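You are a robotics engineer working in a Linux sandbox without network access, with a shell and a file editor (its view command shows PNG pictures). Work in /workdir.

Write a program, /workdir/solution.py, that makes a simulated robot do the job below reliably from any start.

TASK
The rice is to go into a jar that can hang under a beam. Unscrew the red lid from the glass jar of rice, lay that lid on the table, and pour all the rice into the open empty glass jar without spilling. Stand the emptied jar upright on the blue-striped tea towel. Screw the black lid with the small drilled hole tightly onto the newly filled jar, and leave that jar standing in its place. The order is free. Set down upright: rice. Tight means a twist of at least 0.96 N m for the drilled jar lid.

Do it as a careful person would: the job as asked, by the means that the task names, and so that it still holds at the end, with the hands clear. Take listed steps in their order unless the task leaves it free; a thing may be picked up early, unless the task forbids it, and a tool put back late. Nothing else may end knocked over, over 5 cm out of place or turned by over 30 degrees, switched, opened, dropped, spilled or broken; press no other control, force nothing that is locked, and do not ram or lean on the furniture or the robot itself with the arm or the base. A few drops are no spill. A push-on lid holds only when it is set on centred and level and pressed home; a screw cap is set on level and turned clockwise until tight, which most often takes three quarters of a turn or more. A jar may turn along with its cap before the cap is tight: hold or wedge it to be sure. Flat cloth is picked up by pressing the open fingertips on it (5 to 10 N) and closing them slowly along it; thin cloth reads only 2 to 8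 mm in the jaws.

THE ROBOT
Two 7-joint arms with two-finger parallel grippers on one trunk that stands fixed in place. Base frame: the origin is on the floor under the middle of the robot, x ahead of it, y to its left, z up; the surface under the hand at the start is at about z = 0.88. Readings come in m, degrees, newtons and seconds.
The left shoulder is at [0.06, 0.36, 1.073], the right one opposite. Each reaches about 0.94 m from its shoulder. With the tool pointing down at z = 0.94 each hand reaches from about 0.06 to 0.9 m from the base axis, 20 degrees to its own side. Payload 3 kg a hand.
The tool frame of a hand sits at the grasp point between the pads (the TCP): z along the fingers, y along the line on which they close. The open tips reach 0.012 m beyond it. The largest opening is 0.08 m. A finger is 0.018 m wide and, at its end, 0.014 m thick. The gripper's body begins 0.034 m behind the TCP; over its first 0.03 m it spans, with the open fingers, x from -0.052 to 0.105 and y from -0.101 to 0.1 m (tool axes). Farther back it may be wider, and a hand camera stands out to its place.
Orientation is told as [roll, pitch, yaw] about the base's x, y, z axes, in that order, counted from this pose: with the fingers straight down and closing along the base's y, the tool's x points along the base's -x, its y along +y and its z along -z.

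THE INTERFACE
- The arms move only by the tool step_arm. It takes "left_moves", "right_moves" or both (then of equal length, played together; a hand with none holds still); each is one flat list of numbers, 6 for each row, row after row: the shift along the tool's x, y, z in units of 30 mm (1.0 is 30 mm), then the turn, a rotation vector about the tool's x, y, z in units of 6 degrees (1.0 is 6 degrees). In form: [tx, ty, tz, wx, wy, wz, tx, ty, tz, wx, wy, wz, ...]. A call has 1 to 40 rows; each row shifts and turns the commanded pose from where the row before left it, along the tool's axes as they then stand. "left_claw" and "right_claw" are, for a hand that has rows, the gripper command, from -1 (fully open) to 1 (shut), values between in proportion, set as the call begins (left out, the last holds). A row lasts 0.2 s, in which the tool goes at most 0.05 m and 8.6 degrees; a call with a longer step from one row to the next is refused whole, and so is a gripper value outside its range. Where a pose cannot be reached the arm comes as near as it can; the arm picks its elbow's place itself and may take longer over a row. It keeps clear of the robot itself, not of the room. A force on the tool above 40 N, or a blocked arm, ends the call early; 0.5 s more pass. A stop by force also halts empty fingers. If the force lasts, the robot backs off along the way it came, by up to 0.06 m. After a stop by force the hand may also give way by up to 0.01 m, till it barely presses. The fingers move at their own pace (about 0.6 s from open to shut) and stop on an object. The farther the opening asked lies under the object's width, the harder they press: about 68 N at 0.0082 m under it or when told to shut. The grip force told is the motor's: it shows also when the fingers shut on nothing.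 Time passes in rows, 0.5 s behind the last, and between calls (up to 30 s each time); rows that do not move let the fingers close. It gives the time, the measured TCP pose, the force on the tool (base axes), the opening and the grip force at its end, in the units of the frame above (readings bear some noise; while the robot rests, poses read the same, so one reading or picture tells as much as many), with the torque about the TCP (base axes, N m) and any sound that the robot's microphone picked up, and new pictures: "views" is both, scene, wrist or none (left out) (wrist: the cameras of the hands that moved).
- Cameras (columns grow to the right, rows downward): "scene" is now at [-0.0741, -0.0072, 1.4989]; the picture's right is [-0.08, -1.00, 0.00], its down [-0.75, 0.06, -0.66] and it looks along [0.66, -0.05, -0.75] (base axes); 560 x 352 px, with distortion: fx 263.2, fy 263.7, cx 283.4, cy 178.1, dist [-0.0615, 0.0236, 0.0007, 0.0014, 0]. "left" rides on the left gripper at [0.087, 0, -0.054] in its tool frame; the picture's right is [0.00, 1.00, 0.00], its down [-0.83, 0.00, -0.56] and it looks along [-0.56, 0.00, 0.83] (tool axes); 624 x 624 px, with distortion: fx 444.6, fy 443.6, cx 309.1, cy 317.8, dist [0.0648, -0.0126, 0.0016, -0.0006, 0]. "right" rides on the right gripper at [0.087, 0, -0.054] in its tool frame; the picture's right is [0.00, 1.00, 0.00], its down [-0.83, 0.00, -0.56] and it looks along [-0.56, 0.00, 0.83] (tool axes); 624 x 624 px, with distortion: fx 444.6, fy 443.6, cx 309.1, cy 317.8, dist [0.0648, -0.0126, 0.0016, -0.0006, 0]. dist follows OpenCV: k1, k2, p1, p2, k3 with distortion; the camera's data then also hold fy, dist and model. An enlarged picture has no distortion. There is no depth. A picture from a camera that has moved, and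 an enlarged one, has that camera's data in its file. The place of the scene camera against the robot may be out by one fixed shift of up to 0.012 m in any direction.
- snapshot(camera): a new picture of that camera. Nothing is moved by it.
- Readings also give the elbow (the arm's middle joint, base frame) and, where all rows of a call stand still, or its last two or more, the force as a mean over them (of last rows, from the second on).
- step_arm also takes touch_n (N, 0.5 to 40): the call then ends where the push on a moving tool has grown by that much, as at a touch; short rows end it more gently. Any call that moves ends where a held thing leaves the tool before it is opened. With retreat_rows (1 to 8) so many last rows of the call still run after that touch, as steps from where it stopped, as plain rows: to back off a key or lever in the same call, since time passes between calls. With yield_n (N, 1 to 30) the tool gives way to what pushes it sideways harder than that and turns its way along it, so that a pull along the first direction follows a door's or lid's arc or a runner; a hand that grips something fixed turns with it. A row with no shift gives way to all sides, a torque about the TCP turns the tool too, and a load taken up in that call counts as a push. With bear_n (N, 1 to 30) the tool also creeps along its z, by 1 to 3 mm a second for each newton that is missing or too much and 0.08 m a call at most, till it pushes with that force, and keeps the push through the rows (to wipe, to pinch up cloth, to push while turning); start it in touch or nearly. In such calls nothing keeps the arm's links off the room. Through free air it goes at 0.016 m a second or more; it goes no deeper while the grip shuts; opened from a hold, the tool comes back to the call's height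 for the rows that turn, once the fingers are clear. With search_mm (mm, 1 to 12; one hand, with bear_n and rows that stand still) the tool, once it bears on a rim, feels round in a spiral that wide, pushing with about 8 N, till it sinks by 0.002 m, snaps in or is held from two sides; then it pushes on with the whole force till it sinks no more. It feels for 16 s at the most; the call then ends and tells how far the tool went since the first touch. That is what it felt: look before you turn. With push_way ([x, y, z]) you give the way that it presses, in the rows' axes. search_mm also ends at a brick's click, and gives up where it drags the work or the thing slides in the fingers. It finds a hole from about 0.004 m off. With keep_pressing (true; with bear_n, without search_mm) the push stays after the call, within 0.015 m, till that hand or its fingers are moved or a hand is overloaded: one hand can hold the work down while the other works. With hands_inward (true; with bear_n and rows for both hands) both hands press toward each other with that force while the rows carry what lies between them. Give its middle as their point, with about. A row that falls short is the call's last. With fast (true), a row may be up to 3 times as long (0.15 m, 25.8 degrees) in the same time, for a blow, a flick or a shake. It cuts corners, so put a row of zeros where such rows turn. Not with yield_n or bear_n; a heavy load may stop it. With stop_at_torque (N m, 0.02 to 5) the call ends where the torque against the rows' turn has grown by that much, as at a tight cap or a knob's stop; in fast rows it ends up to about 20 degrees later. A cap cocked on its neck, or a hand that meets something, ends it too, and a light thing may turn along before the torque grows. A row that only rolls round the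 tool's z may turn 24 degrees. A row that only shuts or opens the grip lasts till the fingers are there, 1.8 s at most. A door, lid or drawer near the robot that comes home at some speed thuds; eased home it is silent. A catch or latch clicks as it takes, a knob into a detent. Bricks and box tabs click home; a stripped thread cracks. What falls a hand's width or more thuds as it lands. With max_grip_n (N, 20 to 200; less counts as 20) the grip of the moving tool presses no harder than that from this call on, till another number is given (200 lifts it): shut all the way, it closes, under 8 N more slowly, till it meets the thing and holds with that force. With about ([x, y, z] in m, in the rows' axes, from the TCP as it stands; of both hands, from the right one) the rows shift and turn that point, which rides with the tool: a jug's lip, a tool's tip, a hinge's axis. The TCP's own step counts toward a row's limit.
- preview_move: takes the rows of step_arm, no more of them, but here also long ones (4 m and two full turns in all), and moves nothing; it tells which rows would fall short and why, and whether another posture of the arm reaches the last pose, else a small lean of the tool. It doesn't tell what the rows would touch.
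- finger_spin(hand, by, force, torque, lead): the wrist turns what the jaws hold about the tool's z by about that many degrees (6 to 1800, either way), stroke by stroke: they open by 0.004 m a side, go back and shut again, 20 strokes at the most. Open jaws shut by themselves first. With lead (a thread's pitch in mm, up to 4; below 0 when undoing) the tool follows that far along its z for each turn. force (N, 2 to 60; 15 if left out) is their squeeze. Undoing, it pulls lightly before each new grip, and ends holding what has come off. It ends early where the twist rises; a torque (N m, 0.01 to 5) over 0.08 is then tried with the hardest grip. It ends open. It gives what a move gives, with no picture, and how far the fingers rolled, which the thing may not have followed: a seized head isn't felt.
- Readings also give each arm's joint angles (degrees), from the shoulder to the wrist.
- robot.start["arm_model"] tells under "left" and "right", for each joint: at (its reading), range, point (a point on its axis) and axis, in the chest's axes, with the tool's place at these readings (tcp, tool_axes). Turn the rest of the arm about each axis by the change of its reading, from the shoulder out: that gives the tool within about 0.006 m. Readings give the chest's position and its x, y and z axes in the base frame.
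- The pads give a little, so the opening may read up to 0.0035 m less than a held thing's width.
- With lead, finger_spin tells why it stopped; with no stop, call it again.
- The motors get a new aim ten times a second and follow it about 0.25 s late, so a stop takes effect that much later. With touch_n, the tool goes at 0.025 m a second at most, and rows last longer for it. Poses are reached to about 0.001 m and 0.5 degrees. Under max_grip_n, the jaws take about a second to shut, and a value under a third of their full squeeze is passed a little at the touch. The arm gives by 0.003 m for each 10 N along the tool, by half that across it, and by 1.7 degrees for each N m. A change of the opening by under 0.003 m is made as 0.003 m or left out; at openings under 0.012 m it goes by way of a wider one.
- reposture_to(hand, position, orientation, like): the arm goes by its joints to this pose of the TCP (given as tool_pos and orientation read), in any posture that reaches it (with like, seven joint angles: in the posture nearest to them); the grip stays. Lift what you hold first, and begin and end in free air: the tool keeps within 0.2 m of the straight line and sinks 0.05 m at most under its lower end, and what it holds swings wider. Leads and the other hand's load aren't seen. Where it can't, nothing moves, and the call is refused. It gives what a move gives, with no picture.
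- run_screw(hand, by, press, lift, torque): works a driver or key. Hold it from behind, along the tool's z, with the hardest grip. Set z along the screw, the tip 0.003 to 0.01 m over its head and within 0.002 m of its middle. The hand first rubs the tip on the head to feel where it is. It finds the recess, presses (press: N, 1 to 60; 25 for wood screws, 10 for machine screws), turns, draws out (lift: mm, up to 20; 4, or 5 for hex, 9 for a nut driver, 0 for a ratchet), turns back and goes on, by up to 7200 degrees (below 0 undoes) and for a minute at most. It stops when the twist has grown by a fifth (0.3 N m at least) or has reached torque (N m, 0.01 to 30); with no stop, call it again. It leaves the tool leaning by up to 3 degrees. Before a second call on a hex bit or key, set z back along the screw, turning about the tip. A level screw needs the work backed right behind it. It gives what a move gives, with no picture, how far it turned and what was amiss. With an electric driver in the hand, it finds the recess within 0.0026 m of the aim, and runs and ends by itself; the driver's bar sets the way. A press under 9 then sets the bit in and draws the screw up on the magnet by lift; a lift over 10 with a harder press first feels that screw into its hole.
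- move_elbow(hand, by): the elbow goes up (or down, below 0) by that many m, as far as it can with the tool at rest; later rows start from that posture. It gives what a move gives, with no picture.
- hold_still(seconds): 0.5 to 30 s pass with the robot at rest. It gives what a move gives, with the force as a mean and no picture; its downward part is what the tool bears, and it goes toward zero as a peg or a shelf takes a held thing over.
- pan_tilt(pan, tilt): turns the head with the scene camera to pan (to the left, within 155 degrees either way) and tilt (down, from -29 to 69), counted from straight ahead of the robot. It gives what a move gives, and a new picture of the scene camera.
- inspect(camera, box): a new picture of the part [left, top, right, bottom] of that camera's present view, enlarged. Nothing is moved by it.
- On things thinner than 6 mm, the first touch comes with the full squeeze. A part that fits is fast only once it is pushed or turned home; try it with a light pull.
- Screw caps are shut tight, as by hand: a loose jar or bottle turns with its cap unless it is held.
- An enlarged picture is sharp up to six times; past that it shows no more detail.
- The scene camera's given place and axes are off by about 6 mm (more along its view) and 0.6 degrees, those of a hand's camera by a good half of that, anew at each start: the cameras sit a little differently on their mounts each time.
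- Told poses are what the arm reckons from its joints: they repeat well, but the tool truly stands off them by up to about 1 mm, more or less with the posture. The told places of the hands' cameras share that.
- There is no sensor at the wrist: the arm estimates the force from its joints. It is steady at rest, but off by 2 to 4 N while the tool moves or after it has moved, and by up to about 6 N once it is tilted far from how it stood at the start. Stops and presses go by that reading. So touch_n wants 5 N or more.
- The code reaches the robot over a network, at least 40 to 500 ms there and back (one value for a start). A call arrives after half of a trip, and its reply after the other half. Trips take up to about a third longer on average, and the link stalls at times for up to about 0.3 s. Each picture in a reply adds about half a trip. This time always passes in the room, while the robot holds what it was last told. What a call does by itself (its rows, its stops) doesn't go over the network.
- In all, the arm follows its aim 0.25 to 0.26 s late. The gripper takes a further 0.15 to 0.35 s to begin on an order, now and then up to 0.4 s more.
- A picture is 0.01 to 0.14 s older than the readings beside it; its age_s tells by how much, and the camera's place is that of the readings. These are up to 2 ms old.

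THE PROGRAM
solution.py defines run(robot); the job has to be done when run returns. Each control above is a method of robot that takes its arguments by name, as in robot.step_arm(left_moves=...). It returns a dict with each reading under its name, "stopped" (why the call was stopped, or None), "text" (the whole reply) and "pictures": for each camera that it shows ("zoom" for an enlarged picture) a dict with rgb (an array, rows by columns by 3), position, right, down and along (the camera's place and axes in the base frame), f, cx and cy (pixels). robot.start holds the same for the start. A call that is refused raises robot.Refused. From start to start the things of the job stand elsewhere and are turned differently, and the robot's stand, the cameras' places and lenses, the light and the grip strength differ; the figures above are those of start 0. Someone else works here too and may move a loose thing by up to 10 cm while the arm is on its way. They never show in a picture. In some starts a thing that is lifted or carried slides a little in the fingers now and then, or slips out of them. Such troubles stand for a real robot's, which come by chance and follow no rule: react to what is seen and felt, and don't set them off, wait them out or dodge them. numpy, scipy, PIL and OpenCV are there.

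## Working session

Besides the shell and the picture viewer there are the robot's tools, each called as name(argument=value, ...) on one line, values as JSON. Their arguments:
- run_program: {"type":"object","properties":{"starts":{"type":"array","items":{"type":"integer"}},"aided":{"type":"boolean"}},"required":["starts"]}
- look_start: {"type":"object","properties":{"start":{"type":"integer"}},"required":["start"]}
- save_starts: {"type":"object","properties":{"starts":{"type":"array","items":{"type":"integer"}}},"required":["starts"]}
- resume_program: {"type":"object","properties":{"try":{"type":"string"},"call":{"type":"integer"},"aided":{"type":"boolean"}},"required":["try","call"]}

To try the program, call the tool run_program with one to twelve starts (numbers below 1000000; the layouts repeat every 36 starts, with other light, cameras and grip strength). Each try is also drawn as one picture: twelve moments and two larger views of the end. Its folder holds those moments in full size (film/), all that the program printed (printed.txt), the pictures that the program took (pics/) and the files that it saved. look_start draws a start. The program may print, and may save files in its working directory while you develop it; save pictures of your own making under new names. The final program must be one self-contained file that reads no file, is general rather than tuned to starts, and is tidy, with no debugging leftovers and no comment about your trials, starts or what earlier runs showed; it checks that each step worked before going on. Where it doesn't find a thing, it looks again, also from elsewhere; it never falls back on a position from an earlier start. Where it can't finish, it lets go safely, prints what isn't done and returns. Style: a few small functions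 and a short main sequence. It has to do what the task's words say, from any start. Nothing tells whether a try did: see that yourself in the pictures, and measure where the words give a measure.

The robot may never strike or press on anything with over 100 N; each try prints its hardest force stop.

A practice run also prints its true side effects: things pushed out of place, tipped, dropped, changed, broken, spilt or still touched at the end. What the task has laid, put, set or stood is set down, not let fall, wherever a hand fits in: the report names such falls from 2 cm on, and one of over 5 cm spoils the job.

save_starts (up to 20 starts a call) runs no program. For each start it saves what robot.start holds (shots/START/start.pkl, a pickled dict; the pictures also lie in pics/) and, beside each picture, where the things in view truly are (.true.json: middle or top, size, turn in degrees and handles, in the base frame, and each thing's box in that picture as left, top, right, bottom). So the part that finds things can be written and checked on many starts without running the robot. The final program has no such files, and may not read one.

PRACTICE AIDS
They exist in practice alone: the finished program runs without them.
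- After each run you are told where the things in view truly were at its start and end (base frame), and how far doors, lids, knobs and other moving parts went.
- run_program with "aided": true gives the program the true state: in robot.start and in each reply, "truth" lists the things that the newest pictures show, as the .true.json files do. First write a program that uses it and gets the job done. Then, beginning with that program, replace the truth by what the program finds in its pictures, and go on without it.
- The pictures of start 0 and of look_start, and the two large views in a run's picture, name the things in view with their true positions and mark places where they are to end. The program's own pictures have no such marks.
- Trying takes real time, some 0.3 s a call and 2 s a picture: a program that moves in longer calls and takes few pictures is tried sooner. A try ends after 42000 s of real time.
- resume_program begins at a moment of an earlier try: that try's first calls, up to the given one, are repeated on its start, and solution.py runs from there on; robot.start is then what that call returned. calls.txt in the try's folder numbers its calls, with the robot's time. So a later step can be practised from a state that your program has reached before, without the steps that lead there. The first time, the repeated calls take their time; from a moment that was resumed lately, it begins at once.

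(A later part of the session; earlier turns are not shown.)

```bash
cd /workdir; cat src/5_job.py
```

```text
# ---------------------------------------------------------------- the job

def best(options, what):
    """The cheapest of some tuples that begin with a plan."""
    return first(sorted(options, key=lambda option: option[0].cost), what)


def first(options, what):
    for option in options:
        return option
    raise Trouble(f"there is no clear way to {what}")


class Job:
    """The two arms, the things on the table, and what is done with them."""

    def __init__(self, robot):
        readings = dict(robot.start)
        self.arms = [Arm(robot, hand, readings) for hand in ("left", "right")]
        self.rice_jar = Thing("rice jar", "red", CLOSED_HEIGHT)
        self.new_jar = Thing("second jar", "glass", JAR_HEIGHT)
        self.red_lid = Thing("red lid", "red", LID_HEIGHT)
        self.black_lid = Thing("black lid", "black", LID_HEIGHT)
        self.table = Table([self.rice_jar, self.new_jar, self.red_lid, self.black_lid])
        self.lookouts = itertools.cycle(LOOKOUTS)
        self.holder = None          # the arm that holds a jar from the side
        self.course = None          # the places that it is to pass over
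        self.screwed = 0.0          # degrees that the black lid was turned

    # ---- moving about

    def other(self, arm):
        return self.arms[arm is self.arms[0]]

    def carrier(self, thing):
        return next((arm for arm in self.arms if arm.load is thing), None)

    def room(self, arm, but=(), other_postures=None):
        other = self.other(arm)
        postures = other.posture[None] if other_postures is None else np.array(other_postures)
        return Room(arm.links, self.table, other.links.balls(postures), but)

    def here(self, arm):
        return [Plan([[arm.pose]], [arm.posture])]

    def travel(self, arm, posture):
        if np.abs(arm.posture - posture).max() > 0.12:
            arm.travel(posture, self.room(arm))

    def start_plan(self, arm, plan):
        self.travel(arm, plan.postures[0])
        arm.move(plan.legs[0][0])

    def rest(self, arm):
        """Set down what the hand carries, let go and take it out of the way."""
        if arm.load:
            with contextlib.suppress(Trouble):
                self.carry(arm, self.table.free_spots(arm.pose[:2, 3], 24))
        if arm.load:
            self.set_down(arm)
        if arm.read("width") < 0.078 or height_of(arm.pose) < 0.2:
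            arm.jaws(False)
        if height_of(arm.pose) < 0.2:
            arm.move(*drawing_back(arm.pose))
        self.travel(arm, REST)

    def withdraw(self):
        """Rest both hands, the upper one first."""
        for arm in sorted(self.arms, key=lambda arm: arm.pose[2, 2]):
            for _ in range(ATTEMPTS):
                with contextlib.suppress(Trouble, arm.robot.Refused):
                    self.rest(arm)
                    break

    # ---- looking

    def look(self, arm, thing):
        """Measure a thing in a new picture; return how far it is from where it was thought to be."""
        picture, grid = arm.picture(), level_grid(thing.xy, 0.16, 0.0005)
        apart = self.table.distance_to_things(grid, [thing]) > 0.05
        doubt = arm.camera_doubt
        match, xy = max(locate(picture, grid, thing, raised, apart) for raised in {-doubt, 0, doubt})
        if match < SURE:
            thing.xy = None
            self.table.blind.append(arm.pose)
            raise Trouble(f"the {thing.name} is not where it was")
        shift, thing.xy = np.linalg.norm(xy - thing.xy), np.array(xy)
        return shift

    def confirm(self, arm, thing, slack=0.012):
        if self.look(arm, thing) > slack:
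            raise Trouble(f"the {thing.name} has moved")

    def survey(self):
        """Pictures of the table by each hand, from the side and from another lookout than last time."""
        pictures, lookout = [], next(self.lookouts)
        self.withdraw()
        for arm in self.arms:
            for posture in (lookout, REST):
                self.travel(arm, posture)
                pictures.append(arm.picture())
        return pictures

    def hover(self, thing, arms, plan_for=plan_reach, *details):
        """Bring the hand that has the best plan for a thing over it."""
        options = [(plan, arm) for arm in arms for plan in plan_for(self.room(arm, [thing], [REST]), thing, *details)]
        plan, arm = best(options, f"reach the {thing.name}")
        self.rest(self.other(arm))
        self.start_plan(arm, plan)
        return arm

    def find(self, thing):
        """Search the table for a thing that has no known place, and check each guess from nearby."""
        for _ in LOOKOUTS:
            if thing.xy is None:
                for thing.xy in self.table.guesses(self.survey(), thing):
                    with contextlib.suppress(Trouble):
                        self.look(self.hover(thing, self.arms), thing)
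                        return
                    thing.xy = None
        if thing.xy is None:
            raise Trouble(f"the {thing.name} is not to be found")

    def check(self, thing):
        """Look at a thing from above, and search for it if it is not there."""
        if thing.xy is not None:
            with contextlib.suppress(Trouble):
                self.look(self.hover(thing, self.arms), thing)
        self.find(thing)

    def looks_plain(self, thing):
        return is_plain(self.hover(thing, self.arms).picture(), thing)

    def is_capped(self, jar, lid):
        """Whether the lid is on the jar; one that slipped from the hand may have come to lie there."""
        self.find(jar)
        if lid.fell and lid.xy is None and self.looks_plain(jar):
            jar.colour, jar.top = lid.colour, CLOSED_HEIGHT
        return jar.colour == lid.colour

    def calibrate(self, arm, thing):
        """Find how far the hand camera is off: that error turns with the hand, the thing does not."""
        self.confirm(self.hover(thing, [arm], plan_looking_round), thing, 0.02)
        poses, pictures = looking_round(arm.pose), []
        for pose in poses:
            arm.move(pose, turn=8)
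            pictures.append(arm.picture())
        arm.camera_error, arm.camera_doubt = arm.camera_error + camera_error(pictures, poses, thing), 0

    # ---- handling

    def pick(self, arm, thing, grip):
        """Take a thing by its top, from the hand's place over it."""
        self.confirm(arm, thing)
        goal = from_above(thing.xy, grip.height, heading_of(arm.pose[:3, 0]))
        arm.move(at_height(goal, thing.top + 0.04), at_height(goal, thing.top + 0.03))
        arm.move(goal, reach=0.004, touch_n=8)
        if height_of(arm.pose) > grip.height + 0.003:
            raise Trouble(f"the fingers did not get round the {thing.name}")
        arm.jaws(True)
        arm.load, arm.grip, thing.xy = thing, grip, None

    def carry(self, arm, spots):
        """Bring the hand's load over one of the spots, an early one in the list if it can."""
        plans = (plan for some in np.array_split(spots, 5)
                 for plan in plan_set_down(self.here(arm), self.room(arm), some, arm.grip))
        arm.move(*first(plans, f"set the {arm.load.name} down").legs[1])

    def set_down(self, arm):
        arm.touch_down(arm.grip.height)
        arm.load.xy = (arm.pose @ [0, 0, HOLD_SHORT, 1])[:2]
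        arm.jaws(False)
        arm.move(*drawing_back(arm.pose))

    def shift(self, thing, grip, spots):
        """Carry a thing by its top to one of the spots."""
        arm = self.hover(thing, self.arms, plan_shift, grip, spots)
        self.pick(arm, thing, grip)
        self.carry(arm, spots)
        self.set_down(arm)
        self.check(thing)

    def turn_over(self, lid):
        """Pass a lid to the other hand, which takes it by its far face and lays it down."""
        giver = self.hover(lid, self.arms, plan_pick, BY_EDGE)
        taker, spots = self.other(giver), self.table.free_spots(EASY_PLACE, 16, [lid])
        offer, take = first(((offer, take) for spot in spots for offer in plan_offer(self.room(giver, [lid]), spot)
                             for take in plan_take(self.room(taker, [lid], offer.postures), offer.legs[0][0])),
                            f"turn the {lid.name} over")
        self.pick(giver, lid, BY_EDGE)
        giver.move(at_height(giver.pose, LOOK_HEIGHT))
        self.start_plan(giver, offer)
        self.start_plan(taker, take)
        taker.move(*take.legs[1], reach=0.005)
        taker.jaws(True)
        giver.jaws(False)
        taker.load, taker.grip, lid.xy = lid, BY_EDGE, taker.pose[:2, 3]
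        self.set_down(self.hover(lid, [taker], plan_pick, BY_EDGE))
        self.check(lid)

    def plan_hold(self, jar):
        """Ways to hold a jar for all that is still to be done with it: (plan, holder, the other hand's plan)."""
        found = []
        for holder, twister in (self.arms, self.arms[::-1]):
            room = self.room(holder, [jar], [REST])
            holds = plan_grasp(room, jar.xy)
            tops = {id(hold.postures[1]): plan_reach(self.room(twister, [jar], hold.postures[1:2]), jar, TWISTING,
                                                     [heading_of(hold.legs[0][0][:3, 2])]) for hold in holds}
            holds = [hold for hold in holds if tops[id(hold.postures[1])]]
            if jar is self.rice_jar:
                holds = plan_set_down(plan_pour(holds, room, self.new_jar.xy), room, self.table.towel_spots(), BY_SIDE)
            for hold in holds[:12]:
                top = tops[id(hold.postures[1])][0]
                found.append((Plan(hold.legs, hold.postures, hold.cost + top.cost), holder, top))
        return found

    def ease(self, jar, xy):
        """How easily a jar is carried to xy, times how many good ways there would be to hold it there."""
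        shifts = [plan for arm in self.arms for plan in plan_shift(self.room(arm, [jar], [REST]), jar, BY_NECK, [xy])]
        place, jar.xy = jar.xy, xy
        holds = sum(np.exp(-plan.cost / 10) for plan, _, _ in self.plan_hold(jar))
        jar.xy = place
        return holds * max((np.exp(-plan.cost / 5) for plan in shifts), default=0)

    def relocate(self, jar):
        """Carry a jar to the free place where it is easiest to hold."""
        spots = [spot for spot in self.table.free_spots(EASY_PLACE, 8, [jar]) if np.linalg.norm(spot - jar.xy) > 0.03]
        if jar is self.new_jar and jar.home is None:
            jar.home = jar.xy
        self.shift(jar, BY_NECK, sorted(spots, key=lambda spot: -self.ease(jar, spot))[:1])

    def can_take(self, lid):
        return any(plan_pick(self.room(arm, [lid], [REST]), lid, BY_EDGE) for arm in self.arms)

    def make_room(self, lid):
        """Find a lid, and carry away a jar that leaves the hands no room to take it."""
        self.find(lid)
        for jar in self.table.standing([self.red_lid, self.black_lid]):
            if np.linalg.norm(jar.xy - lid.xy) < ELBOW_ROOM and not self.can_take(lid):
                self.relocate(jar)

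    def bring_in_reach(self, jar):
        """The best way to hold a jar; if there is none, it is first carried to a better place."""
        found = self.plan_hold(jar)
        if not found:
            self.relocate(jar)
        return best(found or self.plan_hold(jar), f"hold the {jar.name}")

    def hold(self, jar):
        """Take a jar from the side while the other hand watches it from above."""
        self.find(jar)
        hold, holder, top = self.bring_in_reach(jar)
        twister, heading = self.other(holder), heading_of(hold.legs[0][0][:3, 2])
        self.rest(twister)
        self.start_plan(holder, hold)
        self.confirm(holder, jar)
        holder.move(hold.legs[1][0])
        self.start_plan(twister, top)
        self.confirm(twister, jar)
        holder.move(from_side(jar.xy, heading, back=0.05), from_side(jar.xy, heading), reach=0.01)
        holder.jaws(True)
        self.confirm(twister, jar)
        self.holder, self.course = holder, holder.links.balls(np.array(hold.postures))[:, FOREARM:, :2]
        return twister, heading

    def regrip(self, arm, jar, heading):
        """Take a jar's lid afresh."""
        arm.jaws(False)
        arm.move(from_above(jar.xy, max(LID_GRIP, height_of(arm.pose)), heading), turn=8)
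        arm.move(from_above(jar.xy, LID_GRIP, heading), reach=0.005)
        arm.jaws(True)
        if arm.read("width") < 2 * LID_RADIUS - 0.003:
            raise Trouble(f"there is no lid on the {jar.name}")

    def unscrew(self, jar, lid):
        """Turn a lid stroke by stroke until a light pull lifts it off."""
        twister, heading = self.hold(jar)
        twister.move(from_above(jar.xy, jar.top + 0.03, heading - STROKE))
        for stroke in range(10):
            self.regrip(twister, jar, heading - STROKE)
            twister.step([[0, 0, 0, 0, 0, -STROKE / 42]] * 14)
            if stroke and not twister.move(shifted(twister.pose, 0.012 * UP), reach=0.003, touch_n=8) and twister.holds:
                jar.colour, jar.top, twister.load, twister.grip = "glass", JAR_HEIGHT, lid, BY_EDGE
                return twister.move(at_height(twister.pose, OVER_JARS))
        raise Trouble(f"the {lid.name} does not come off")

    def lay_down(self, lid):
        """Lay a lid where the side hand is not going to pass; one that fell is picked up and laid anew."""
        arm = self.carrier(lid)
        if arm:
            spots = self.table.free_spots(arm.links.points[0, :2], 40)
            self.carry(arm, sorted(spots, key=lambda spot: np.linalg.norm(self.course - spot, axis=-1).min() < 0.11))
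            self.set_down(arm)
            arm.move(at_height(arm.pose, lid.top + LOOK_HEIGHT))
            self.confirm(arm, lid)
        else:
            self.make_room(lid)
            if self.can_take(lid):
                self.shift(lid, BY_EDGE, self.table.free_spots(lid.xy, 6, [lid]))

    def cap(self, jar, lid):
        """Fetch a lid and let it sink over a jar's neck."""
        arm = self.hover(lid, self.arms, plan_fetch, jar)
        self.pick(arm, lid, BY_EDGE)
        arm.move(*first(plan_cap(self.here(arm), self.room(arm, [jar]), jar), f"bring the {lid.name}").legs[1])
        self.confirm(arm, jar, 0.03)
        arm.move(placed(arm.pose, jar.xy, jar.top + 0.03, 0))
        arm.touch_down(LID_GRIP)
        if height_of(arm.pose) > SEATED:
            arm.seat()
        if height_of(arm.pose) > SEATED + LID_SLIDE:
            arm.move(at_height(arm.pose, OVER_JARS))
            raise Trouble(f"the {lid.name} does not sink over the neck")
        arm.jaws(False)
        jar.colour, jar.top = lid.colour, CLOSED_HEIGHT
        arm.move(at_height(arm.pose, jar.top + LOOK_HEIGHT))
        self.look(arm, jar)

    def plan_watched_pours(self, holder):
        """Yield plans to pour from the held jar, each with one for the free hand to watch the second jar."""
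        target, room = self.new_jar, self.room(holder, [self.rice_jar])
        pours = plan_pour(self.here(holder), room, target.xy)
        for pour in plan_set_down(pours, room, self.table.towel_spots(), BY_SIDE):
            postures = [pour.postures[1][None]]
            for pose in pour.legs[2][:len(TILTS)]:
                postures.append(holder.links.follow(postures[-1], pose[None], 4)[0])
            blockers = holder.links.balls(postures[LAST_LOOK], BY_SIDE.balls)[0]
            for view in plan_watch(self.room(self.other(holder), other_postures=np.vstack(postures)), target, blockers):
                yield pour, view

    def tip(self, holder, view, width):
        """Empty the held jar into the one beside it, aiming anew at each tilt, and right it again."""
        beside, place, slip = holder.pose, self.new_jar.xy, np.eye(4)
        try:
            holder.move(*tipping(beside, place, TILTS[:LAST_LOOK]), turn=4)
            self.start_plan(self.other(holder), view)
            self.confirm(self.other(holder), self.new_jar, 0.009)
            for stage in range(LAST_LOOK, len(TILTS)):
                slip = slip_of(holder, slip, holder.read("width") > width + 0.001)
                holder.grip = BY_SIDE._replace(height=HOLD_HEIGHT + max(slip[0, 3], 0))
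                if stage == LAST_LOOK and slip[0, 3] > 0.018:
                    raise Trouble("the rice jar has slid too far in the hand")
                holder.move(*tipping(beside, place, TILTS[stage - 1:stage + 1]) @ slip, turn=1.2)
            holder.call("hold_still", seconds=1.5)
        finally:
            tilt = np.degrees(np.arccos(holder.pose[2, 0]))
            holder.move(*tipping(beside, place, [at for at in TILTS[:0:-1] if at < tilt] + [0]) @ slip)

    # ---- the steps

    def look_round(self):
        """Find the things, map the table, and calibrate the hand cameras on the lids."""
        pictures, things = self.survey(), [self.rice_jar, self.black_lid, self.new_jar]
        for thing in things:
            thing.xy = next(self.table.guesses(pictures, thing))
        self.table.see_towel(pictures)
        self.table.see_clutter(pictures)
        for thing in things[:2]:
            self.check(thing)
        for arm in self.arms:
            shoulder = arm.links.points[0, :2]
            self.calibrate(arm, min(things[:2], key=lambda thing: abs(np.linalg.norm(thing.xy - shoulder) - 0.45)))
        self.check(self.new_jar)

    def open_jar(self):
        """Take the red lid off, once the second jar stands where it can be worked on, and lay it down."""
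        if self.is_capped(self.rice_jar, self.red_lid):
            self.find(self.new_jar)
            if not all(plan_reach(self.room(arm, other_postures=[REST]), self.new_jar) for arm in self.arms):
                self.bring_in_reach(self.new_jar)
            self.unscrew(self.rice_jar, self.red_lid)
        self.lay_down(self.red_lid)

    def pour(self):
        """Empty the rice jar into the second jar while the free hand watches; tip it again if grains stay."""
        jar, target = self.rice_jar, self.new_jar
        self.find(target)
        if not (self.holder and self.holder.holds):
            self.hold(jar)
        holder, watcher = self.holder, self.other(self.holder)
        self.rest(watcher)
        plan, view = next(self.plan_watched_pours(holder), (None, None))
        if plan is None:
            self.withdraw()
            self.relocate(jar)
            raise Trouble("there was no clear way to pour from that place")
        holder.load, holder.grip, jar.xy = jar, BY_SIDE, None
        width = holder.read("width")
        holder.move(*plan.legs[1])
        self.tip(holder, view, width)
        picture = watcher.picture()
        if not shows_rice(picture, target.xy):
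            self.table.blind.append(watcher.pose)
            raise Trouble("no rice shows in the second jar")
        if shows_grains(picture, holder, target.xy):
            self.tip(holder, view, width)

    def stand_on_towel(self):
        """Set the emptied jar down on the towel, and see that it stands there."""
        jar, holder = self.rice_jar, self.carrier(self.rice_jar)
        if holder:
            self.rest(self.other(holder))
            self.carry(holder, self.table.towel_spots())
            self.set_down(holder)
            self.look(holder, jar)
        else:
            self.find(jar)
            self.shift(jar, BY_NECK, self.table.towel_spots())
        self.table.see_towel(self.survey())
        if not self.table.on_towel(jar.xy):
            raise Trouble("the emptied jar is not on the towel")
        jar.home = jar.xy

    def set_lid_on(self):
        """Set the black lid on the filled jar, turning it over first if it fell on its back."""
        jar, lid = self.new_jar, self.black_lid
        if not self.is_capped(jar, lid):
            self.make_room(lid)
            if lid.fell and not self.looks_plain(lid):
                self.turn_over(lid)
            self.cap(jar, lid)

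    def tighten(self):
        """Screw the black lid down until one of the hands feels it tight."""
        jar = self.new_jar
        twister, heading = self.hold(jar)
        twister.move(from_above(jar.xy, jar.top + 0.03, heading + STROKE))
        for stroke in range(9):
            self.regrip(twister, jar, heading + STROKE)
            if stroke == 4:
                twister.seat()
            start, slack = twister.pose, self.holder.read("wrist_torque")[2]
            stopped = twister.step([[0, 0, 0, 0, 0, STROKE / 84]] * 28, bear_n=8, stop_at_torque=TIGHT)
            self.screwed += np.degrees(spin_between(twister.pose, start)[2])
            if self.screwed > 75 and (stopped or abs(self.holder.read("wrist_torque")[2] - slack) > 1.15):
                return self.withdraw()
        raise Trouble("the black lid does not get tight")

    def put_back(self):
        """See that both jars stand where they belong, and take the hands clear."""
        self.check(self.new_jar)
        for jar in (self.new_jar, self.rice_jar):
            self.find(jar)
            if jar.astray:
                self.shift(jar, BY_NECK, [jar.home])
            if jar.astray:
                raise Trouble(f"the {jar.name} is not in its place")
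        self.withdraw()


def run(robot):
    warnings.filterwarnings("ignore", message="Gimbal lock")
    job = Job(robot)
    steps = [("finding the things", job.look_round),
             ("unscrewing the red lid and laying it down", job.open_jar),
             ("pouring the rice", job.pour),
             ("standing the emptied jar on the towel", job.stand_on_towel),
             ("setting the black lid on", job.set_lid_on),
             ("tightening the black lid", job.tighten),
             ("leaving the filled jar in its place", job.put_back)]
    for index, (name, step) in enumerate(steps):
        for _ in range(ATTEMPTS):
            try:
                step()
                break
            except (Trouble, robot.Refused) as trouble:
                print(f"While {name}: {trouble}.")
                job.withdraw()
        else:
            print("Not done:", "; ".join(name for name, _ in steps[index:]))
            return
    print("Done.")
```

```bash
cd /workdir; cp -r src dev/src_v10; cat dev/build.sh; dev/build.sh dev; awk 'length>120{print FILENAME": "FNR}' src/*.py; python3 -m pyflakes solution.py 2>&1 | head; cat dev/pr3.txt; cat dev/sum.py; cat dev/wrap.py
```

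```text
#!/bin/sh
cd /workdir; cat src/*.py > solution.py; [ "$1" = dev ] && cat dev/wrap.py >> solution.py; python3 -m py_compile solution.py && wc -l solution.py
1340 solution.py
python3.13: No module named pyflakes
0 039_start108  | l az  -90 cost 55 pour lift 0.04 towel lift 0.04 5s
1 039_start109  MOVE r [ 0.47 -0.04] lift 0.04 | l az -120 cost 48 pour lift 0.04 towel lift 0.04 65s
2 039_start110  | r az  120 cost 91 pour lift 0.15 towel lift 0.04 2s
3 049_start183  | l az  -15 cost 90 pour lift 0.04 towel lift 0.15 4s
4 039_start112  | l az -120 cost 52 pour lift 0.04 towel lift 0.04 8s
5 039_start113  MOVE r [ 0.3  -0.16] lift 0.04 | l az  -30 cost 62 pour lift 0.04 towel lift 0.04 38s
6 039_start114  | l az  -30 cost 95 pour lift 0.04 towel lift 0.15 4s
7 039_start115  | l az  -90 cost 85 pour lift 0.15 towel lift 0.04 8s
8 043_start116  MOVE r [ 0.41 -0.04] lift 0.04 | l az    0 cost 60 pour lift 0.04 towel lift 0.04 46s
9 043_start117  | l az  -90 cost 86 pour lift 0.15 towel lift 0.04 5s
10 043_start118  | l az  -15 cost 58 pour lift 0.04 towel lift 0.04 3s
11 043_start119  MOVE r [ 0.53 -0.04] lift 0.04 | l az -120 cost 46 pour lift 0.04 towel lift 0.04 64s
12 043_start120  MOVE r [ 0.42 -0.1 ] lift 0.04 | l az -120 cost 53 pour lift 0.04 towel lift 0.04 55s
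13 048_start157  MOVE r [ 0.54 -0.12] lift 0.04 | l az    0 cost 53 pour lift 0.04 towel lift 0.04 109s
14 043_start122  | l az -120 cost 86 pour lift 0.15 towel lift 0.04 6s
15 044_start123  MOVE r [0.48 0.  ] lift 0.04 | l az -105 cost 47 pour lift 0.04 towel lift 0.04 44s
16 044_start124  | l az  -45 cost 60 pour lift 0.04 towel lift 0.04 4s
17 049_start161  MOVE r [ 0.46 -0.05] lift 0.04 | l az -120 cost 46 pour lift 0.04 towel lift 0.04 53s
18 048_start162  MOVE s [ 0.55 -0.08] lift 0.04 | l az -120 cost 49 pour lift 0.04 towel lift 0.04 39s
19 047_start127  | r az   15 cost 61 pour lift 0.04 towel lift 0.04 3s
20 049_start200  | l az  -30 cost 64 pour lift 0.04 towel lift 0.04 2s
21 047_start129  MOVE r [0.37 0.01] lift 0.04 | l az   15 cost 53 pour lift 0.04 towel lift 0.04 58s
22 047_start130  | l az -120 cost 56 pour lift 0.04 towel lift 0.04 5s
23 047_start131  | r az   90 cost 91 pour lift 0.15 towel lift 0.04 3s
24 047_start132  | l az -105 cost 53 pour lift 0.04 towel lift 0.04 10s
25 047_start133  | l az -105 cost 87 pour lift 0.15 towel lift 0.04 6s
26 049_start170  MOVE r [ 0.36 -0.11] lift 0.04 | l az    0 cost 88 pour lift 0.04 towel lift 0.15 49s
27 047_start135  MOVE r [0.41 0.08] lift 0.04 | l az   15 cost 55 pour lift 0.04 towel lift 0.04 53s
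28 049_start244  | l az    0 cost 92 pour lift 0.04 towel lift 0.15 1s
29 049_start173  | l az  -15 cost 129 pour lift 0.15 towel lift 0.15 2s
30 049_start174  MOVE r [ 0.59 -0.08] lift 0.04 | l az -105 cost 45 pour lift 0.04 towel lift 0.04 49s
31 035_start103  | l az   15 cost 55 pour lift 0.04 towel lift 0.04 8s
32 035_start104  | l az -120 cost 49 pour lift 0.04 towel lift 0.04 10s
33 035_start105  | l az  -45 cost 59 pour lift 0.04 towel lift 0.04 4s
34 035_start106  | l az -105 cost 53 pour lift 0.04 towel lift 0.04 8s
35 049_start179  MOVE r [ 0.53 -0.03] lift 0.04 | l az -135 cost 46 pour lift 0.04 towel lift 0.04 48s
"""short digest of runs: python3 dev/sum.py 031"""
import sys,glob,re,json,numpy as np
for run in sorted(r for a in sys.argv[1:] for r in glob.glob(f'/workdir/runs/{a}*')):
    L=open(run+'/log.txt').read().split('\n'); print('==',run.split('/')[-1],L[-2].split()[:2])
    cal=[i for i,l in enumerate(L) if 'camera_error' in l]; looks=[(l,float(re.search(r'match (\S+)',l)[1])) for l in L[cal[-1] if cal else 0:] if '  look ' in l]
    print('  cam',[re.search(r'\[.*\]',L[i])[0] for i in cal],'min match',min([m for _,m in looks],default=0),'errs',' '.join('%.0f'%np.hypot(*map(float,m[1].split())) for l,_ in looks for m in [re.search(r'err \[(.*?)\]',l)] if m))
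    print('  slips',' '.join(m[1]+'/'+m[2] for l in L for m in [re.search(r'  slip (\S+) at \d+ true (\S+)',l)] if m))
    for l in L:
        if '!!' in l or 'REFUSED' in l or 'FREE' in l or 'Traceback' in l or ' shift ' in l and 'look' not in l or 'search_mm' in l or 'torque grew' in l: print('  ',re.sub(r"\{'bear_n.*?\} ",'',l)[:170].replace('; the commanded pose is now the measured one',''))
    C=[json.loads(l) for l in open(run+'/calls.jsonl')]
    S={x for c in C for x in c.get('text','').split('\n') if re.search('sound|thud|crack|click',x)}
    if S: print('   sounds',S)


# ---- dev harness (never in the final file)
import time as _time, traceback as _tb
_run=run
class _Spy:
    def __init__(s,r): s._r=r; s.start=r.start; s.Refused=r.Refused; s.T={}; s.K={}; s.n=0; s.t=0; s.f=open('log.txt','w'); s.j=open('calls.jsonl','w'); s.note(r.start,'start',{})
    def log(s,*a): print(s.n,'t=%.0f'%s.t,*a,file=s.f,flush=True)
    def dump(s,name,k,o): print(__import__('json').dumps(dict(n=s.n,name=name,args=k,**{a:b for a,b in o.items() if a not in('pictures','arm_model')}),default=lambda x:np.asarray(x).tolist()),file=s.j,flush=True)
    def note(s,o,name,k):
        s.t=o.get('t',s.t); s.o=o
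        for t in o.get('truth',[]) or []:
            if 'jar' in t['name'] or 'towel' in t['name']:
                old=s.T.get(t['name']); s.T[t['name']]=t
                if old and (np.abs(np.subtract(old['centre'],t['centre'])).max()>.0025 or abs(old.get('tilt',0)-t.get('tilt',0))>2):
                    rel=''
                    for a in _J.arms if _J else []:
                        if a.hand+'_tool_pos' in o:
                            R=Rotation.from_euler('xyz',o[a.hand+'_orientation'],degrees=True).as_matrix()*[-1,1,-1]; d=R.T@(np.array(t['centre'])-o[a.hand+'_tool_pos'])
                            if np.linalg.norm(d)<.09: rel+=f' in {a.hand} {np.round(d*1e3).astype(int)}'
                    key=np.array([int(x) for x in __import__('re').findall(r'-?\d+',rel)][:3] or [99]*3); last=s.K.get(t['name']); s.K[t['name']]=key
                    if not rel or last is None or np.abs(key-last).max()>1 : s.log('   moved',t['name'],t['centre'],'tilt',t.get('tilt'),rel or 'FREE (was %s)'%old['centre'])
        if name=='step_arm' and ('stop_at_torque' in k or 'touch_n' in k or 'bear_n' in k or o['stopped']):
            h='left' if 'left_moves' in k else 'right'; g='right' if h=='left' else 'left'; L=s.T.get('drilled jar lid',{}); J=s.T.get('jam jar',{})
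            s.log('  ',h,{a:b for a,b in k.items() if 'moves' not in a},o[h+'_tool_pos'],'F',o[h+'_contact_force'],'Tz',o[h+'_wrist_torque'][2],o[g+'_wrist_torque'][2],'w',o[h+'_width'],'g',o[h+'_grip_force'],(o['stopped'] or '')[20:110],*(('lid',L.get('yaw'),L.get('centre'),'jar',J.get('yaw')) if 'bear_n' in k else ()))
    def __getattr__(s,name):
        def f(**k):
            try: o=getattr(s._r,name)(**k)
            except s.Refused as e: s.log('REFUSED',name,str(e)[:200]); s.dump(name,k,{'refused':str(e)}); raise
            s.n+=1; s.dump(name,k,o); s.note(o,name,k); return o
        return f
_J=None
_NAMES={'rice jar':'rice jar','second jar':'jam jar','red lid':'jar lid','black lid':'drilled jar lid'}
def run(robot):
    S=_Spy(robot); np.set_printoptions(precision=4,suppress=True,linewidth=200)
    def trace(cls,name):
        f=getattr(cls,name)
        def g(self,*a,**k):
            global _J
            if cls is Job: _J=self
            t0=_time.time()
            if name not in('look','plan_hold'): S.log(name,*[getattr(x,'name',None) or getattr(x,'hand','') for x in a])
            try: r=f(self,*a,**k)
            except Trouble as e: S.log('  !!',name,e,'%.2f'%_peak[-1] if name=='look' else ''); raise
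            if name=='look':
                T=S.T.get(_NAMES[a[1].name]); S.log('  look',a[0].hand,a[1].name,a[1].xy,'shift %.1f'%(r*1e3),'match %.2f'%max(_peak[-(3 if a[0].camera_doubt else 1):]),'err',T and np.round((a[1].xy-T['centre'][:2])*1e3,1),'tool',T and np.round((a[1].xy-T['centre'][:2])@a[0].pose[:2,:2]*1e3,1))
            if name=='plan_hold': S.log('  plan_hold',a[0].name,a[0].xy,len(r),[(x[1].hand,round(heading_of(x[0].legs[0][0][:3,2])),round(x[0].cost,1)) for x in sorted(r,key=lambda x:x[0].cost)[:2]],'%.0fs'%(_time.time()-t0))
            if name=='calibrate': S.log('  camera_error',a[0].camera_error*1e3)
            return r
        setattr(cls,name,g)
    global peak
    _peak=[0]; _p=peak
    def peak(g,s):
        r=_p(g,s); _peak.append(r[1]); return r
    global slip_of
    _rh=slip_of
    def slip_of(arm,last,w):
        r=_rh(arm,last,w); T=S.T.get('rice jar'); ht=np.degrees(np.arccos(arm.pose[2,0]))
        S.log('  slip','%.0f,%.1f'%(r[0,3]*1e3,heading_of(r[:3,0])),'at %.0f'%ht,'true',T and '%.0f,%.0f'%(-(np.linalg.inv(arm.pose)@[*T['centre'],1])[0]*1e3,T['tilt']-ht),'w',arm.read('width')); return r
    if not hasattr(Job,'_t'):
        Job._t=1
        for n in 'look plan_hold make_room relocate calibrate pick carry set_down shift check hold survey look_round turn_over is_capped unscrew lay_down cap open_jar pour stand_on_towel set_lid_on tighten put_back withdraw'.split():
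            if hasattr(Job,n): trace(Job,n)
    try: _run(S)
    except Exception: S.log(_tb.format_exc()); print(_tb.format_exc()[-600:])
```

run_program(starts=[151,141,257,259,260,263,269,281], aided=true)

```text
start 151: the program ran to its end; ended at 497 s after 250 calls; force stops 0; side effects: none; picture: runs/051_start151/film.png
truly, at the start (base frame, m): rice jar middle [0.406, -0.298, 0.942], turned -76.0 degrees; jam jar middle [0.573, -0.011, 0.942], turned 87.0 degrees; tea towel middle [0.822, 0.249, 0.881], its own corners [[0.638, 0.379, 0.882], [0.636, 0.136, 0.881], [0.997, 0.127, 0.882], [1.0, 0.37, 0.882]], 100% lying open; jar lid middle [0.406, -0.298, 1.001], turned -76.0 degrees; drilled jar lid middle [0.49, 0.19, 0.885], turned -90.0 degrees; drill driver chuck middle [0.763, -0.455, 1.098], turned to 0.0 degrees (shut 0.0, open 360.0)
truly, at the end (base frame, m): rice jar middle [0.816, 0.262, 0.943], turned -16.0 degrees; jam jar middle [0.572, -0.01, 0.942], turned 85.0 degrees; tea towel middle [0.822, 0.249, 0.881], its own corners [[0.638, 0.379, 0.882], [0.636, 0.136, 0.881], [0.997, 0.127, 0.882], [1.0, 0.37, 0.882]], 100% lying open; drill driver direction switch middle [0.717, -0.526, 1.062], slid to 0.004 (shut -0.004, open 0.004); drill driver middle [0.71, -0.536, 1.017], turned 55.0 degrees; drill driver chuck middle [0.763, -0.455, 1.098], turned to 0.0 degrees (shut 0.0, open 360.0); drill driver trigger middle [0.73, -0.513, 1.043], slid to -0.0 (shut 0.0, open 0.009)
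truly, parts that move: drill driver chuck turns from 0 (shut) to 360 (open) degrees: 0 at the start, 0 to 0 on the way, 0 at the end; drill driver direction switch slides from -4 (shut) to 4 (open) mm: 4 at the start, 4 to 4 on the way, 4 at the end; drill driver trigger slides from 0 (shut) to 9 (open) mm: -0 at the start, -0 to -0 on the way, -0 at the end; gear slider slides from 0 (shut) to 10 (open) mm: 0 at the start, 0 to 0 on the way, 0 at the end; drill driver battery release turns from 0 (shut) to 10 (open) degrees: -0 at the start, -0 to -0 on the way, -0 at the end
Done.

start 141: the program ran to its end; ended at 579 s after 315 calls; force stops 0; side effects: none; picture: runs/051_start141/film.png
truly, at the start (base frame, m): rice jar middle [0.277, -0.182, 0.942], turned 106.0 degrees; jam jar middle [0.4, -0.117, 0.942], turned -168.0 degrees; tea towel middle [0.672, 0.2, 0.881], its own corners [[0.488, 0.329, 0.882], [0.486, 0.086, 0.881], [0.847, 0.077, 0.882], [0.85, 0.32, 0.882]], 100% lying open; drill driver chuck middle [0.613, -0.505, 1.098], turned to 0.0 degrees (shut 0.0, open 360.0); gear slider middle [0.564, -0.59, 1.133], slid to 0.0 (shut 0.0, open 0.01); drill driver direction switch middle [0.568, -0.576, 1.062], slid to 0.004 (shut -0.004, open 0.004); drill driver trigger middle [0.58, -0.563, 1.043], slid to -0.0 (shut 0.0, open 0.009); drill driver middle [0.56, -0.586, 1.017], turned 55.0 degrees; jar lid middle [0.277, -0.182, 1.001], turned 106.0 degrees; wood screw middle [0.514, -0.399, 0.887], turned 16.0 degrees
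truly, at the end (base frame, m): rice jar middle [0.67, 0.21, 0.943], turned -164.0 degrees; jam jar middle [0.398, -0.116, 0.942], turned -169.0 degrees; tea towel middle [0.672, 0.2, 0.881], its own corners [[0.488, 0.329, 0.882], [0.486, 0.086, 0.881], [0.847, 0.077, 0.882], [0.85, 0.32, 0.882]], 100% lying open; gear slider middle [0.564, -0.59, 1.133], slid to 0.0 (shut 0.0, open 0.01); drill driver chuck middle [0.613, -0.505, 1.098], turned to 0.0 degrees (shut 0.0, open 360.0); drill driver direction switch middle [0.568, -0.576, 1.062], slid to 0.004 (shut -0.004, open 0.004); drill driver middle [0.56, -0.586, 1.017], turned 55.0 degrees; drill driver trigger middle [0.58, -0.563, 1.043], slid to -0.0 (shut 0.0, open 0.009); battery pack middle [0.574, -0.573, 0.906], turned 53.0 degrees; drill driver battery release middle [0.602, -0.524, 0.91], turned to -0.0 degrees (shut 0.0, open 10.0)
truly, parts that move: drill driver chuck turns from 0 (shut) to 360 (open) degrees: 0 at the start, 0 to 0 on the way, 0 at the end; gear slider slides from 0 (shut) to 10 (open) mm: 0 at the start, 0 to 0 on the way, 0 at the end; drill driver direction switch slides from -4 (shut) to 4 (open) mm: 4 at the start, 4 to 4 on the way, 4 at the end; drill driver trigger slides from 0 (shut) to 9 (open) mm: -0 at the start, -0 to -0 on the way, -0 at the end; drill driver battery release turns from 0 (shut) to 10 (open) degrees: -0 at the start, -0 to -0 on the way, -0 at the end
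While setting the black lid on: the black lid slipped out of the hand.
Done.

start 257: the program ran to its end; ended at 614 s after 276 calls; force stops 0; side effects: none; picture: runs/051_start257/film.png
truly, at the start (base frame, m): rice jar middle [0.374, -0.255, 0.942], turned -29.0 degrees; jam jar middle [0.419, -0.015, 0.942], turned 105.0 degrees; tea towel middle [0.672, 0.25, 0.881], its own corners [[0.488, 0.379, 0.882], [0.486, 0.136, 0.881], [0.847, 0.127, 0.882], [0.85, 0.37, 0.882]], 100% lying open; drill driver chuck middle [0.613, -0.455, 1.098], turned to 0.0 degrees (shut 0.0, open 360.0); jar lid middle [0.374, -0.255, 1.001], turned -29.0 degrees; drill driver trigger middle [0.58, -0.513, 1.043], slid to -0.0 (shut 0.0, open 0.009); drill driver middle [0.56, -0.536, 1.017], turned 55.0 degrees; timber block middle [0.54, -0.16, 0.902], turned -86.0 degrees; wood screw middle [0.547, -0.349, 0.887], turned 166.0 degrees; wood screw middle [0.557, -0.35, 0.887], turned -149.0 degrees; wood screw middle [0.514, -0.349, 0.887], turned 16.0 degrees; wood screw middle [0.529, -0.35, 0.887], turned -19.0 degrees; screw tin middle [0.53, -0.35, 0.888], turned -90.0 degrees; cross screwdriver middle [0.67, -0.35, 0.895], turned -82.0 degrees; wood screw middle [0.503, -0.35, 0.887], turned -29.0 degrees; drill driver battery release middle [0.602, -0.474, 0.91], turned to -0.0 degrees (shut 0.0, open 10.0)
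truly, at the end (base frame, m): rice jar middle [0.674, 0.263, 0.943], turned 31.0 degrees; jam jar middle [0.417, -0.017, 0.942], turned 103.0 degrees; tea towel middle [0.672, 0.25, 0.881], its own corners [[0.488, 0.379, 0.882], [0.486, 0.136, 0.881], [0.847, 0.127, 0.882], [0.85, 0.37, 0.882]], 100% lying open; gear slider middle [0.564, -0.54, 1.133], slid to 0.0 (shut 0.0, open 0.01); drill driver chuck middle [0.613, -0.455, 1.098], turned to 0.0 degrees (shut 0.0, open 360.0); drill driver middle [0.56, -0.536, 1.017], turned 55.0 degrees; drill driver trigger middle [0.58, -0.513, 1.043], slid to -0.0 (shut 0.0, open 0.009); battery pack middle [0.574, -0.523, 0.906], turned 53.0 degrees
truly, parts that move: drill driver chuck turns from 0 (shut) to 360 (open) degrees: 0 at the start, 0 to 0 on the way, 0 at the end; drill driver trigger slides from 0 (shut) to 9 (open) mm: -0 at the start, -0 to -0 on the way, -0 at the end; drill driver battery release turns from 0 (shut) to 10 (open) degrees: -0 at the start, -0 to -0 on the way, -0 at the end; drill driver direction switch slides from -4 (shut) to 4 (open) mm: 4 at the start, 4 to 4 on the way, 4 at the end; gear slider slides from 0 (shut) to 10 (open) mm: 0 at the start, 0 to 0 on the way, 0 at the end
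Done.

start 259: the program ran to its end; ended at 591 s after 293 calls; force stops 0; side effects: none; picture: runs/051_start259/film.png
truly, at the start (base frame, m): rice jar middle [0.406, -0.298, 0.942], turned -76.0 degrees; jam jar middle [0.573, -0.011, 0.942], turned 88.0 degrees; tea towel middle [0.822, 0.25, 0.881], its own corners [[0.638, 0.379, 0.882], [0.636, 0.136, 0.881], [0.997, 0.127, 0.882], [1.0, 0.37, 0.882]], 100% lying open; jar lid middle [0.406, -0.298, 1.001], turned -76.0 degrees; drilled jar lid middle [0.49, 0.19, 0.885], turned -90.0 degrees
truly, at the end (base frame, m): rice jar middle [0.817, 0.255, 0.944], turned -45.0 degrees; jam jar middle [0.577, -0.004, 0.942], turned 95.0 degrees; tea towel middle [0.822, 0.25, 0.881], its own corners [[0.638, 0.379, 0.882], [0.636, 0.136, 0.881], [0.997, 0.127, 0.882], [1.0, 0.37, 0.882]], 100% lying open; drill driver direction switch middle [0.718, -0.526, 1.062], slid to 0.004 (shut -0.004, open 0.004); drill driver middle [0.71, -0.536, 1.017], turned 55.0 degrees; drill driver chuck middle [0.763, -0.455, 1.098], turned to 0.0 degrees (shut 0.0, open 360.0); drill driver trigger middle [0.73, -0.513, 1.043], slid to -0.0 (shut 0.0, open 0.009)
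truly, parts that move: drill driver chuck turns from 0 (shut) to 360 (open) degrees: 0 at the start, 0 to 0 on the way, 0 at the end; drill driver direction switch slides from -4 (shut) to 4 (open) mm: 4 at the start, 4 to 4 on the way, 4 at the end; drill driver trigger slides from 0 (shut) to 9 (open) mm: -0 at the start, -0 to -0 on the way, -0 at the end; gear slider slides from 0 (shut) to 10 (open) mm: 0 at the start, 0 to 0 on the way, 0 at the end; drill driver battery release turns from 0 (shut) to 10 (open) degrees: -0 at the start, -0 to -0 on the way, -0 at the end
While pouring the rice: there was no clear way to pour from that place.
Done.

start 260: the program ran to its end; ended at 616 s after 304 calls; force stops 0; side effects: none; picture: runs/051_start260/film.png
truly, at the start (base frame, m): rice jar middle [0.232, -0.047, 0.942], turned -163.0 degrees; jam jar middle [0.506, 0.05, 0.942], turned -35.0 degrees; tea towel middle [0.672, 0.249, 0.881], its own corners [[0.488, 0.379, 0.882], [0.486, 0.136, 0.881], [0.847, 0.127, 0.882], [0.85, 0.37, 0.882]], 100% lying open; drill driver chuck middle [0.613, -0.455, 1.098], turned to 0.0 degrees (shut 0.0, open 360.0)
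truly, at the end (base frame, m): rice jar middle [0.673, 0.261, 0.943], turned -165.0 degrees; jam jar middle [0.508, 0.048, 0.942], turned -30.0 degrees; tea towel middle [0.672, 0.249, 0.881], its own corners [[0.488, 0.379, 0.882], [0.486, 0.136, 0.881], [0.847, 0.127, 0.882], [0.85, 0.37, 0.882]], 100% lying open; gear slider middle [0.564, -0.541, 1.133], slid to 0.0 (shut 0.0, open 0.01); drill driver direction switch middle [0.567, -0.526, 1.062], slid to 0.004 (shut -0.004, open 0.004); drill driver chuck middle [0.613, -0.455, 1.098], turned to 0.0 degrees (shut 0.0, open 360.0); drill driver middle [0.56, -0.536, 1.017], turned 55.0 degrees; drill driver trigger middle [0.58, -0.513, 1.043], slid to -0.0 (shut 0.0, open 0.009); battery pack middle [0.574, -0.523, 0.906], turned 53.0 degrees
truly, parts that move: drill driver chuck turns from 0 (shut) to 360 (open) degrees: 0 at the start, 0 to 0 on the way, 0 at the end; drill driver battery release turns from 0 (shut) to 10 (open) degrees: -0 at the start, -0 to -0 on the way, -0 at the end; drill driver direction switch slides from -4 (shut) to 4 (open) mm: 4 at the start, 4 to 4 on the way, 4 at the end; drill driver trigger slides from 0 (shut) to 9 (open) mm: -0 at the start, -0 to -0 on the way, -0 at the end; gear slider slides from 0 (shut) to 10 (open) mm: 0 at the start, 0 to 0 on the way, 0 at the end
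While standing the emptied jar on the towel: the right arm did not get through: stopped in row 12 (right hand): the arm was blocked (forearm on something outside); the commanded pose is now the measured one.
Done.

start 263: the program ran to its end; ended at 710 s after 292 calls; force stops 0; side effects: none; picture: runs/051_start263/film.png
truly, at the start (base frame, m): rice jar middle [0.425, -0.336, 0.942], turned 111.0 degrees; jam jar middle [0.416, 0.036, 0.942], turned -49.0 degrees; tea towel middle [0.722, 0.2, 0.881], its own corners [[0.538, 0.329, 0.882], [0.536, 0.086, 0.881], [0.897, 0.077, 0.882], [0.9, 0.32, 0.882]], 100% lying open; jar lid middle [0.425, -0.336, 1.001], turned 110.0 degrees; drilled jar lid middle [0.39, 0.14, 0.885], turned -90.0 degrees; drill driver chuck middle [0.663, -0.505, 1.098], turned to 0.0 degrees (shut 0.0, open 360.0)
truly, at the end (base frame, m): rice jar middle [0.723, 0.21, 0.943], turned 170.0 degrees; jam jar middle [0.413, 0.036, 0.942], turned -50.0 degrees; tea towel middle [0.722, 0.2, 0.881], its own corners [[0.538, 0.329, 0.882], [0.536, 0.086, 0.881], [0.897, 0.077, 0.882], [0.9, 0.32, 0.882]], 100% lying open; gear slider middle [0.614, -0.59, 1.133], slid to 0.0 (shut 0.0, open 0.01); drill driver chuck middle [0.663, -0.505, 1.098], turned to 0.0 degrees (shut 0.0, open 360.0); drill driver direction switch middle [0.618, -0.576, 1.062], slid to 0.004 (shut -0.004, open 0.004); drill driver middle [0.61, -0.586, 1.017], turned 55.0 degrees; drill driver trigger middle [0.63, -0.563, 1.043], slid to -0.0 (shut 0.0, open 0.009)
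truly, parts that move: drill driver chuck turns from 0 (shut) to 360 (open) degrees: 0 at the start, 0 to 0 on the way, 0 at the end; drill driver trigger slides from 0 (shut) to 9 (open) mm: -0 at the start, -0 to -0 on the way, -0 at the end; gear slider slides from 0 (shut) to 10 (open) mm: 0 at the start, 0 to 0 on the way, 0 at the end; drill driver direction switch slides from -4 (shut) to 4 (open) mm: 4 at the start, 4 to 4 on the way, 4 at the end; drill driver battery release turns from 0 (shut) to 10 (open) degrees: -0 at the start, -0 to -0 on the way, -0 at the end
Done.

start 269: the program ran to its end; ended at 546 s after 270 calls; force stops 0; side effects: none; picture: runs/051_start269/film.png
truly, at the start (base frame, m): rice jar middle [0.403, -0.368, 0.942], turned -1.0 degrees; jam jar middle [0.34, 0.026, 0.942], turned 84.0 degrees; tea towel middle [0.672, 0.199, 0.881], its own corners [[0.488, 0.329, 0.882], [0.486, 0.086, 0.881], [0.847, 0.077, 0.882], [0.85, 0.32, 0.882]], 100% lying open; drill driver chuck middle [0.613, -0.505, 1.098], turned to 0.0 degrees (shut 0.0, open 360.0); jar lid middle [0.403, -0.368, 1.001], turned -1.0 degrees; drill driver trigger middle [0.58, -0.563, 1.043], slid to -0.0 (shut 0.0, open 0.009); drill driver middle [0.56, -0.586, 1.017], turned 55.0 degrees
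truly, at the end (base frame, m): rice jar middle [0.677, 0.208, 0.943], turned -1.0 degrees; jam jar middle [0.34, 0.026, 0.942], turned 82.0 degrees; tea towel middle [0.672, 0.199, 0.881], its own corners [[0.488, 0.329, 0.882], [0.486, 0.086, 0.881], [0.847, 0.077, 0.882], [0.85, 0.32, 0.882]], 100% lying open; gear slider middle [0.564, -0.591, 1.133], slid to 0.0 (shut 0.0, open 0.01); drill driver chuck middle [0.613, -0.505, 1.098], turned to 0.0 degrees (shut 0.0, open 360.0); drill driver middle [0.56, -0.586, 1.017], turned 55.0 degrees; drill driver trigger middle [0.58, -0.563, 1.043], slid to -0.0 (shut 0.0, open 0.009); battery pack middle [0.574, -0.573, 0.906], turned 53.0 degrees
truly, parts that move: drill driver chuck turns from 0 (shut) to 360 (open) degrees: 0 at the start, 0 to 0 on the way, 0 at the end; drill driver trigger slides from 0 (shut) to 9 (open) mm: -0 at the start, -0 to -0 on the way, -0 at the end; drill driver battery release turns from 0 (shut) to 10 (open) degrees: -0 at the start, -0 to -0 on the way, -0 at the end; gear slider slides from 0 (shut) to 10 (open) mm: 0 at the start, 0 to 0 on the way, 0 at the end; drill driver direction switch slides from -4 (shut) to 4 (open) mm: 4 at the start, 4 to 4 on the way, 4 at the end
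Done.

start 281: the program ran to its end; ended at 539 s after 256 calls; force stops 0; side effects: none; picture: runs/051_start281/film.png
truly, at the start (base frame, m): rice jar middle [0.461, -0.192, 0.942], turned -172.0 degrees; jam jar middle [0.375, 0.03, 0.942], turned 78.0 degrees; tea towel middle [0.722, 0.199, 0.881], its own corners [[0.538, 0.329, 0.882], [0.536, 0.086, 0.881], [0.897, 0.077, 0.882], [0.9, 0.32, 0.882]], 100% lying open; jar lid middle [0.461, -0.192, 1.001], turned -172.0 degrees; drill driver chuck middle [0.663, -0.505, 1.098], turned to 0.0 degrees (shut 0.0, open 360.0)
truly, at the end (base frame, m): rice jar middle [0.736, 0.209, 0.943], turned -121.0 degrees; jam jar middle [0.372, 0.035, 0.942], turned 75.0 degrees; tea towel middle [0.722, 0.199, 0.881], its own corners [[0.538, 0.329, 0.882], [0.536, 0.086, 0.881], [0.897, 0.077, 0.882], [0.9, 0.32, 0.882]], 100% lying open; gear slider middle [0.614, -0.591, 1.133], slid to 0.0 (shut 0.0, open 0.01); drill driver chuck middle [0.663, -0.505, 1.098], turned to 0.0 degrees (shut 0.0, open 360.0); drill driver direction switch middle [0.617, -0.576, 1.062], slid to 0.004 (shut -0.004, open 0.004); drill driver middle [0.61, -0.586, 1.017], turned 55.0 degrees; drill driver trigger middle [0.63, -0.563, 1.043], slid to -0.0 (shut 0.0, open 0.009)
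truly, parts that move: drill driver chuck turns from 0 (shut) to 360 (open) degrees: 0 at the start, 0 to 0 on the way, 0 at the end; gear slider slides from 0 (shut) to 10 (open) mm: 0 at the start, 0 to 0 on the way, 0 at the end; drill driver direction switch slides from -4 (shut) to 4 (open) mm: 4 at the start, 4 to 4 on the way, 4 at the end; drill driver trigger slides from 0 (shut) to 9 (open) mm: -0 at the start, -0 to -0 on the way, -0 at the end; drill driver battery release turns from 0 (shut) to 10 (open) degrees: -0 at the start, -0 to -0 on the way, -0 at the end
Done.
```

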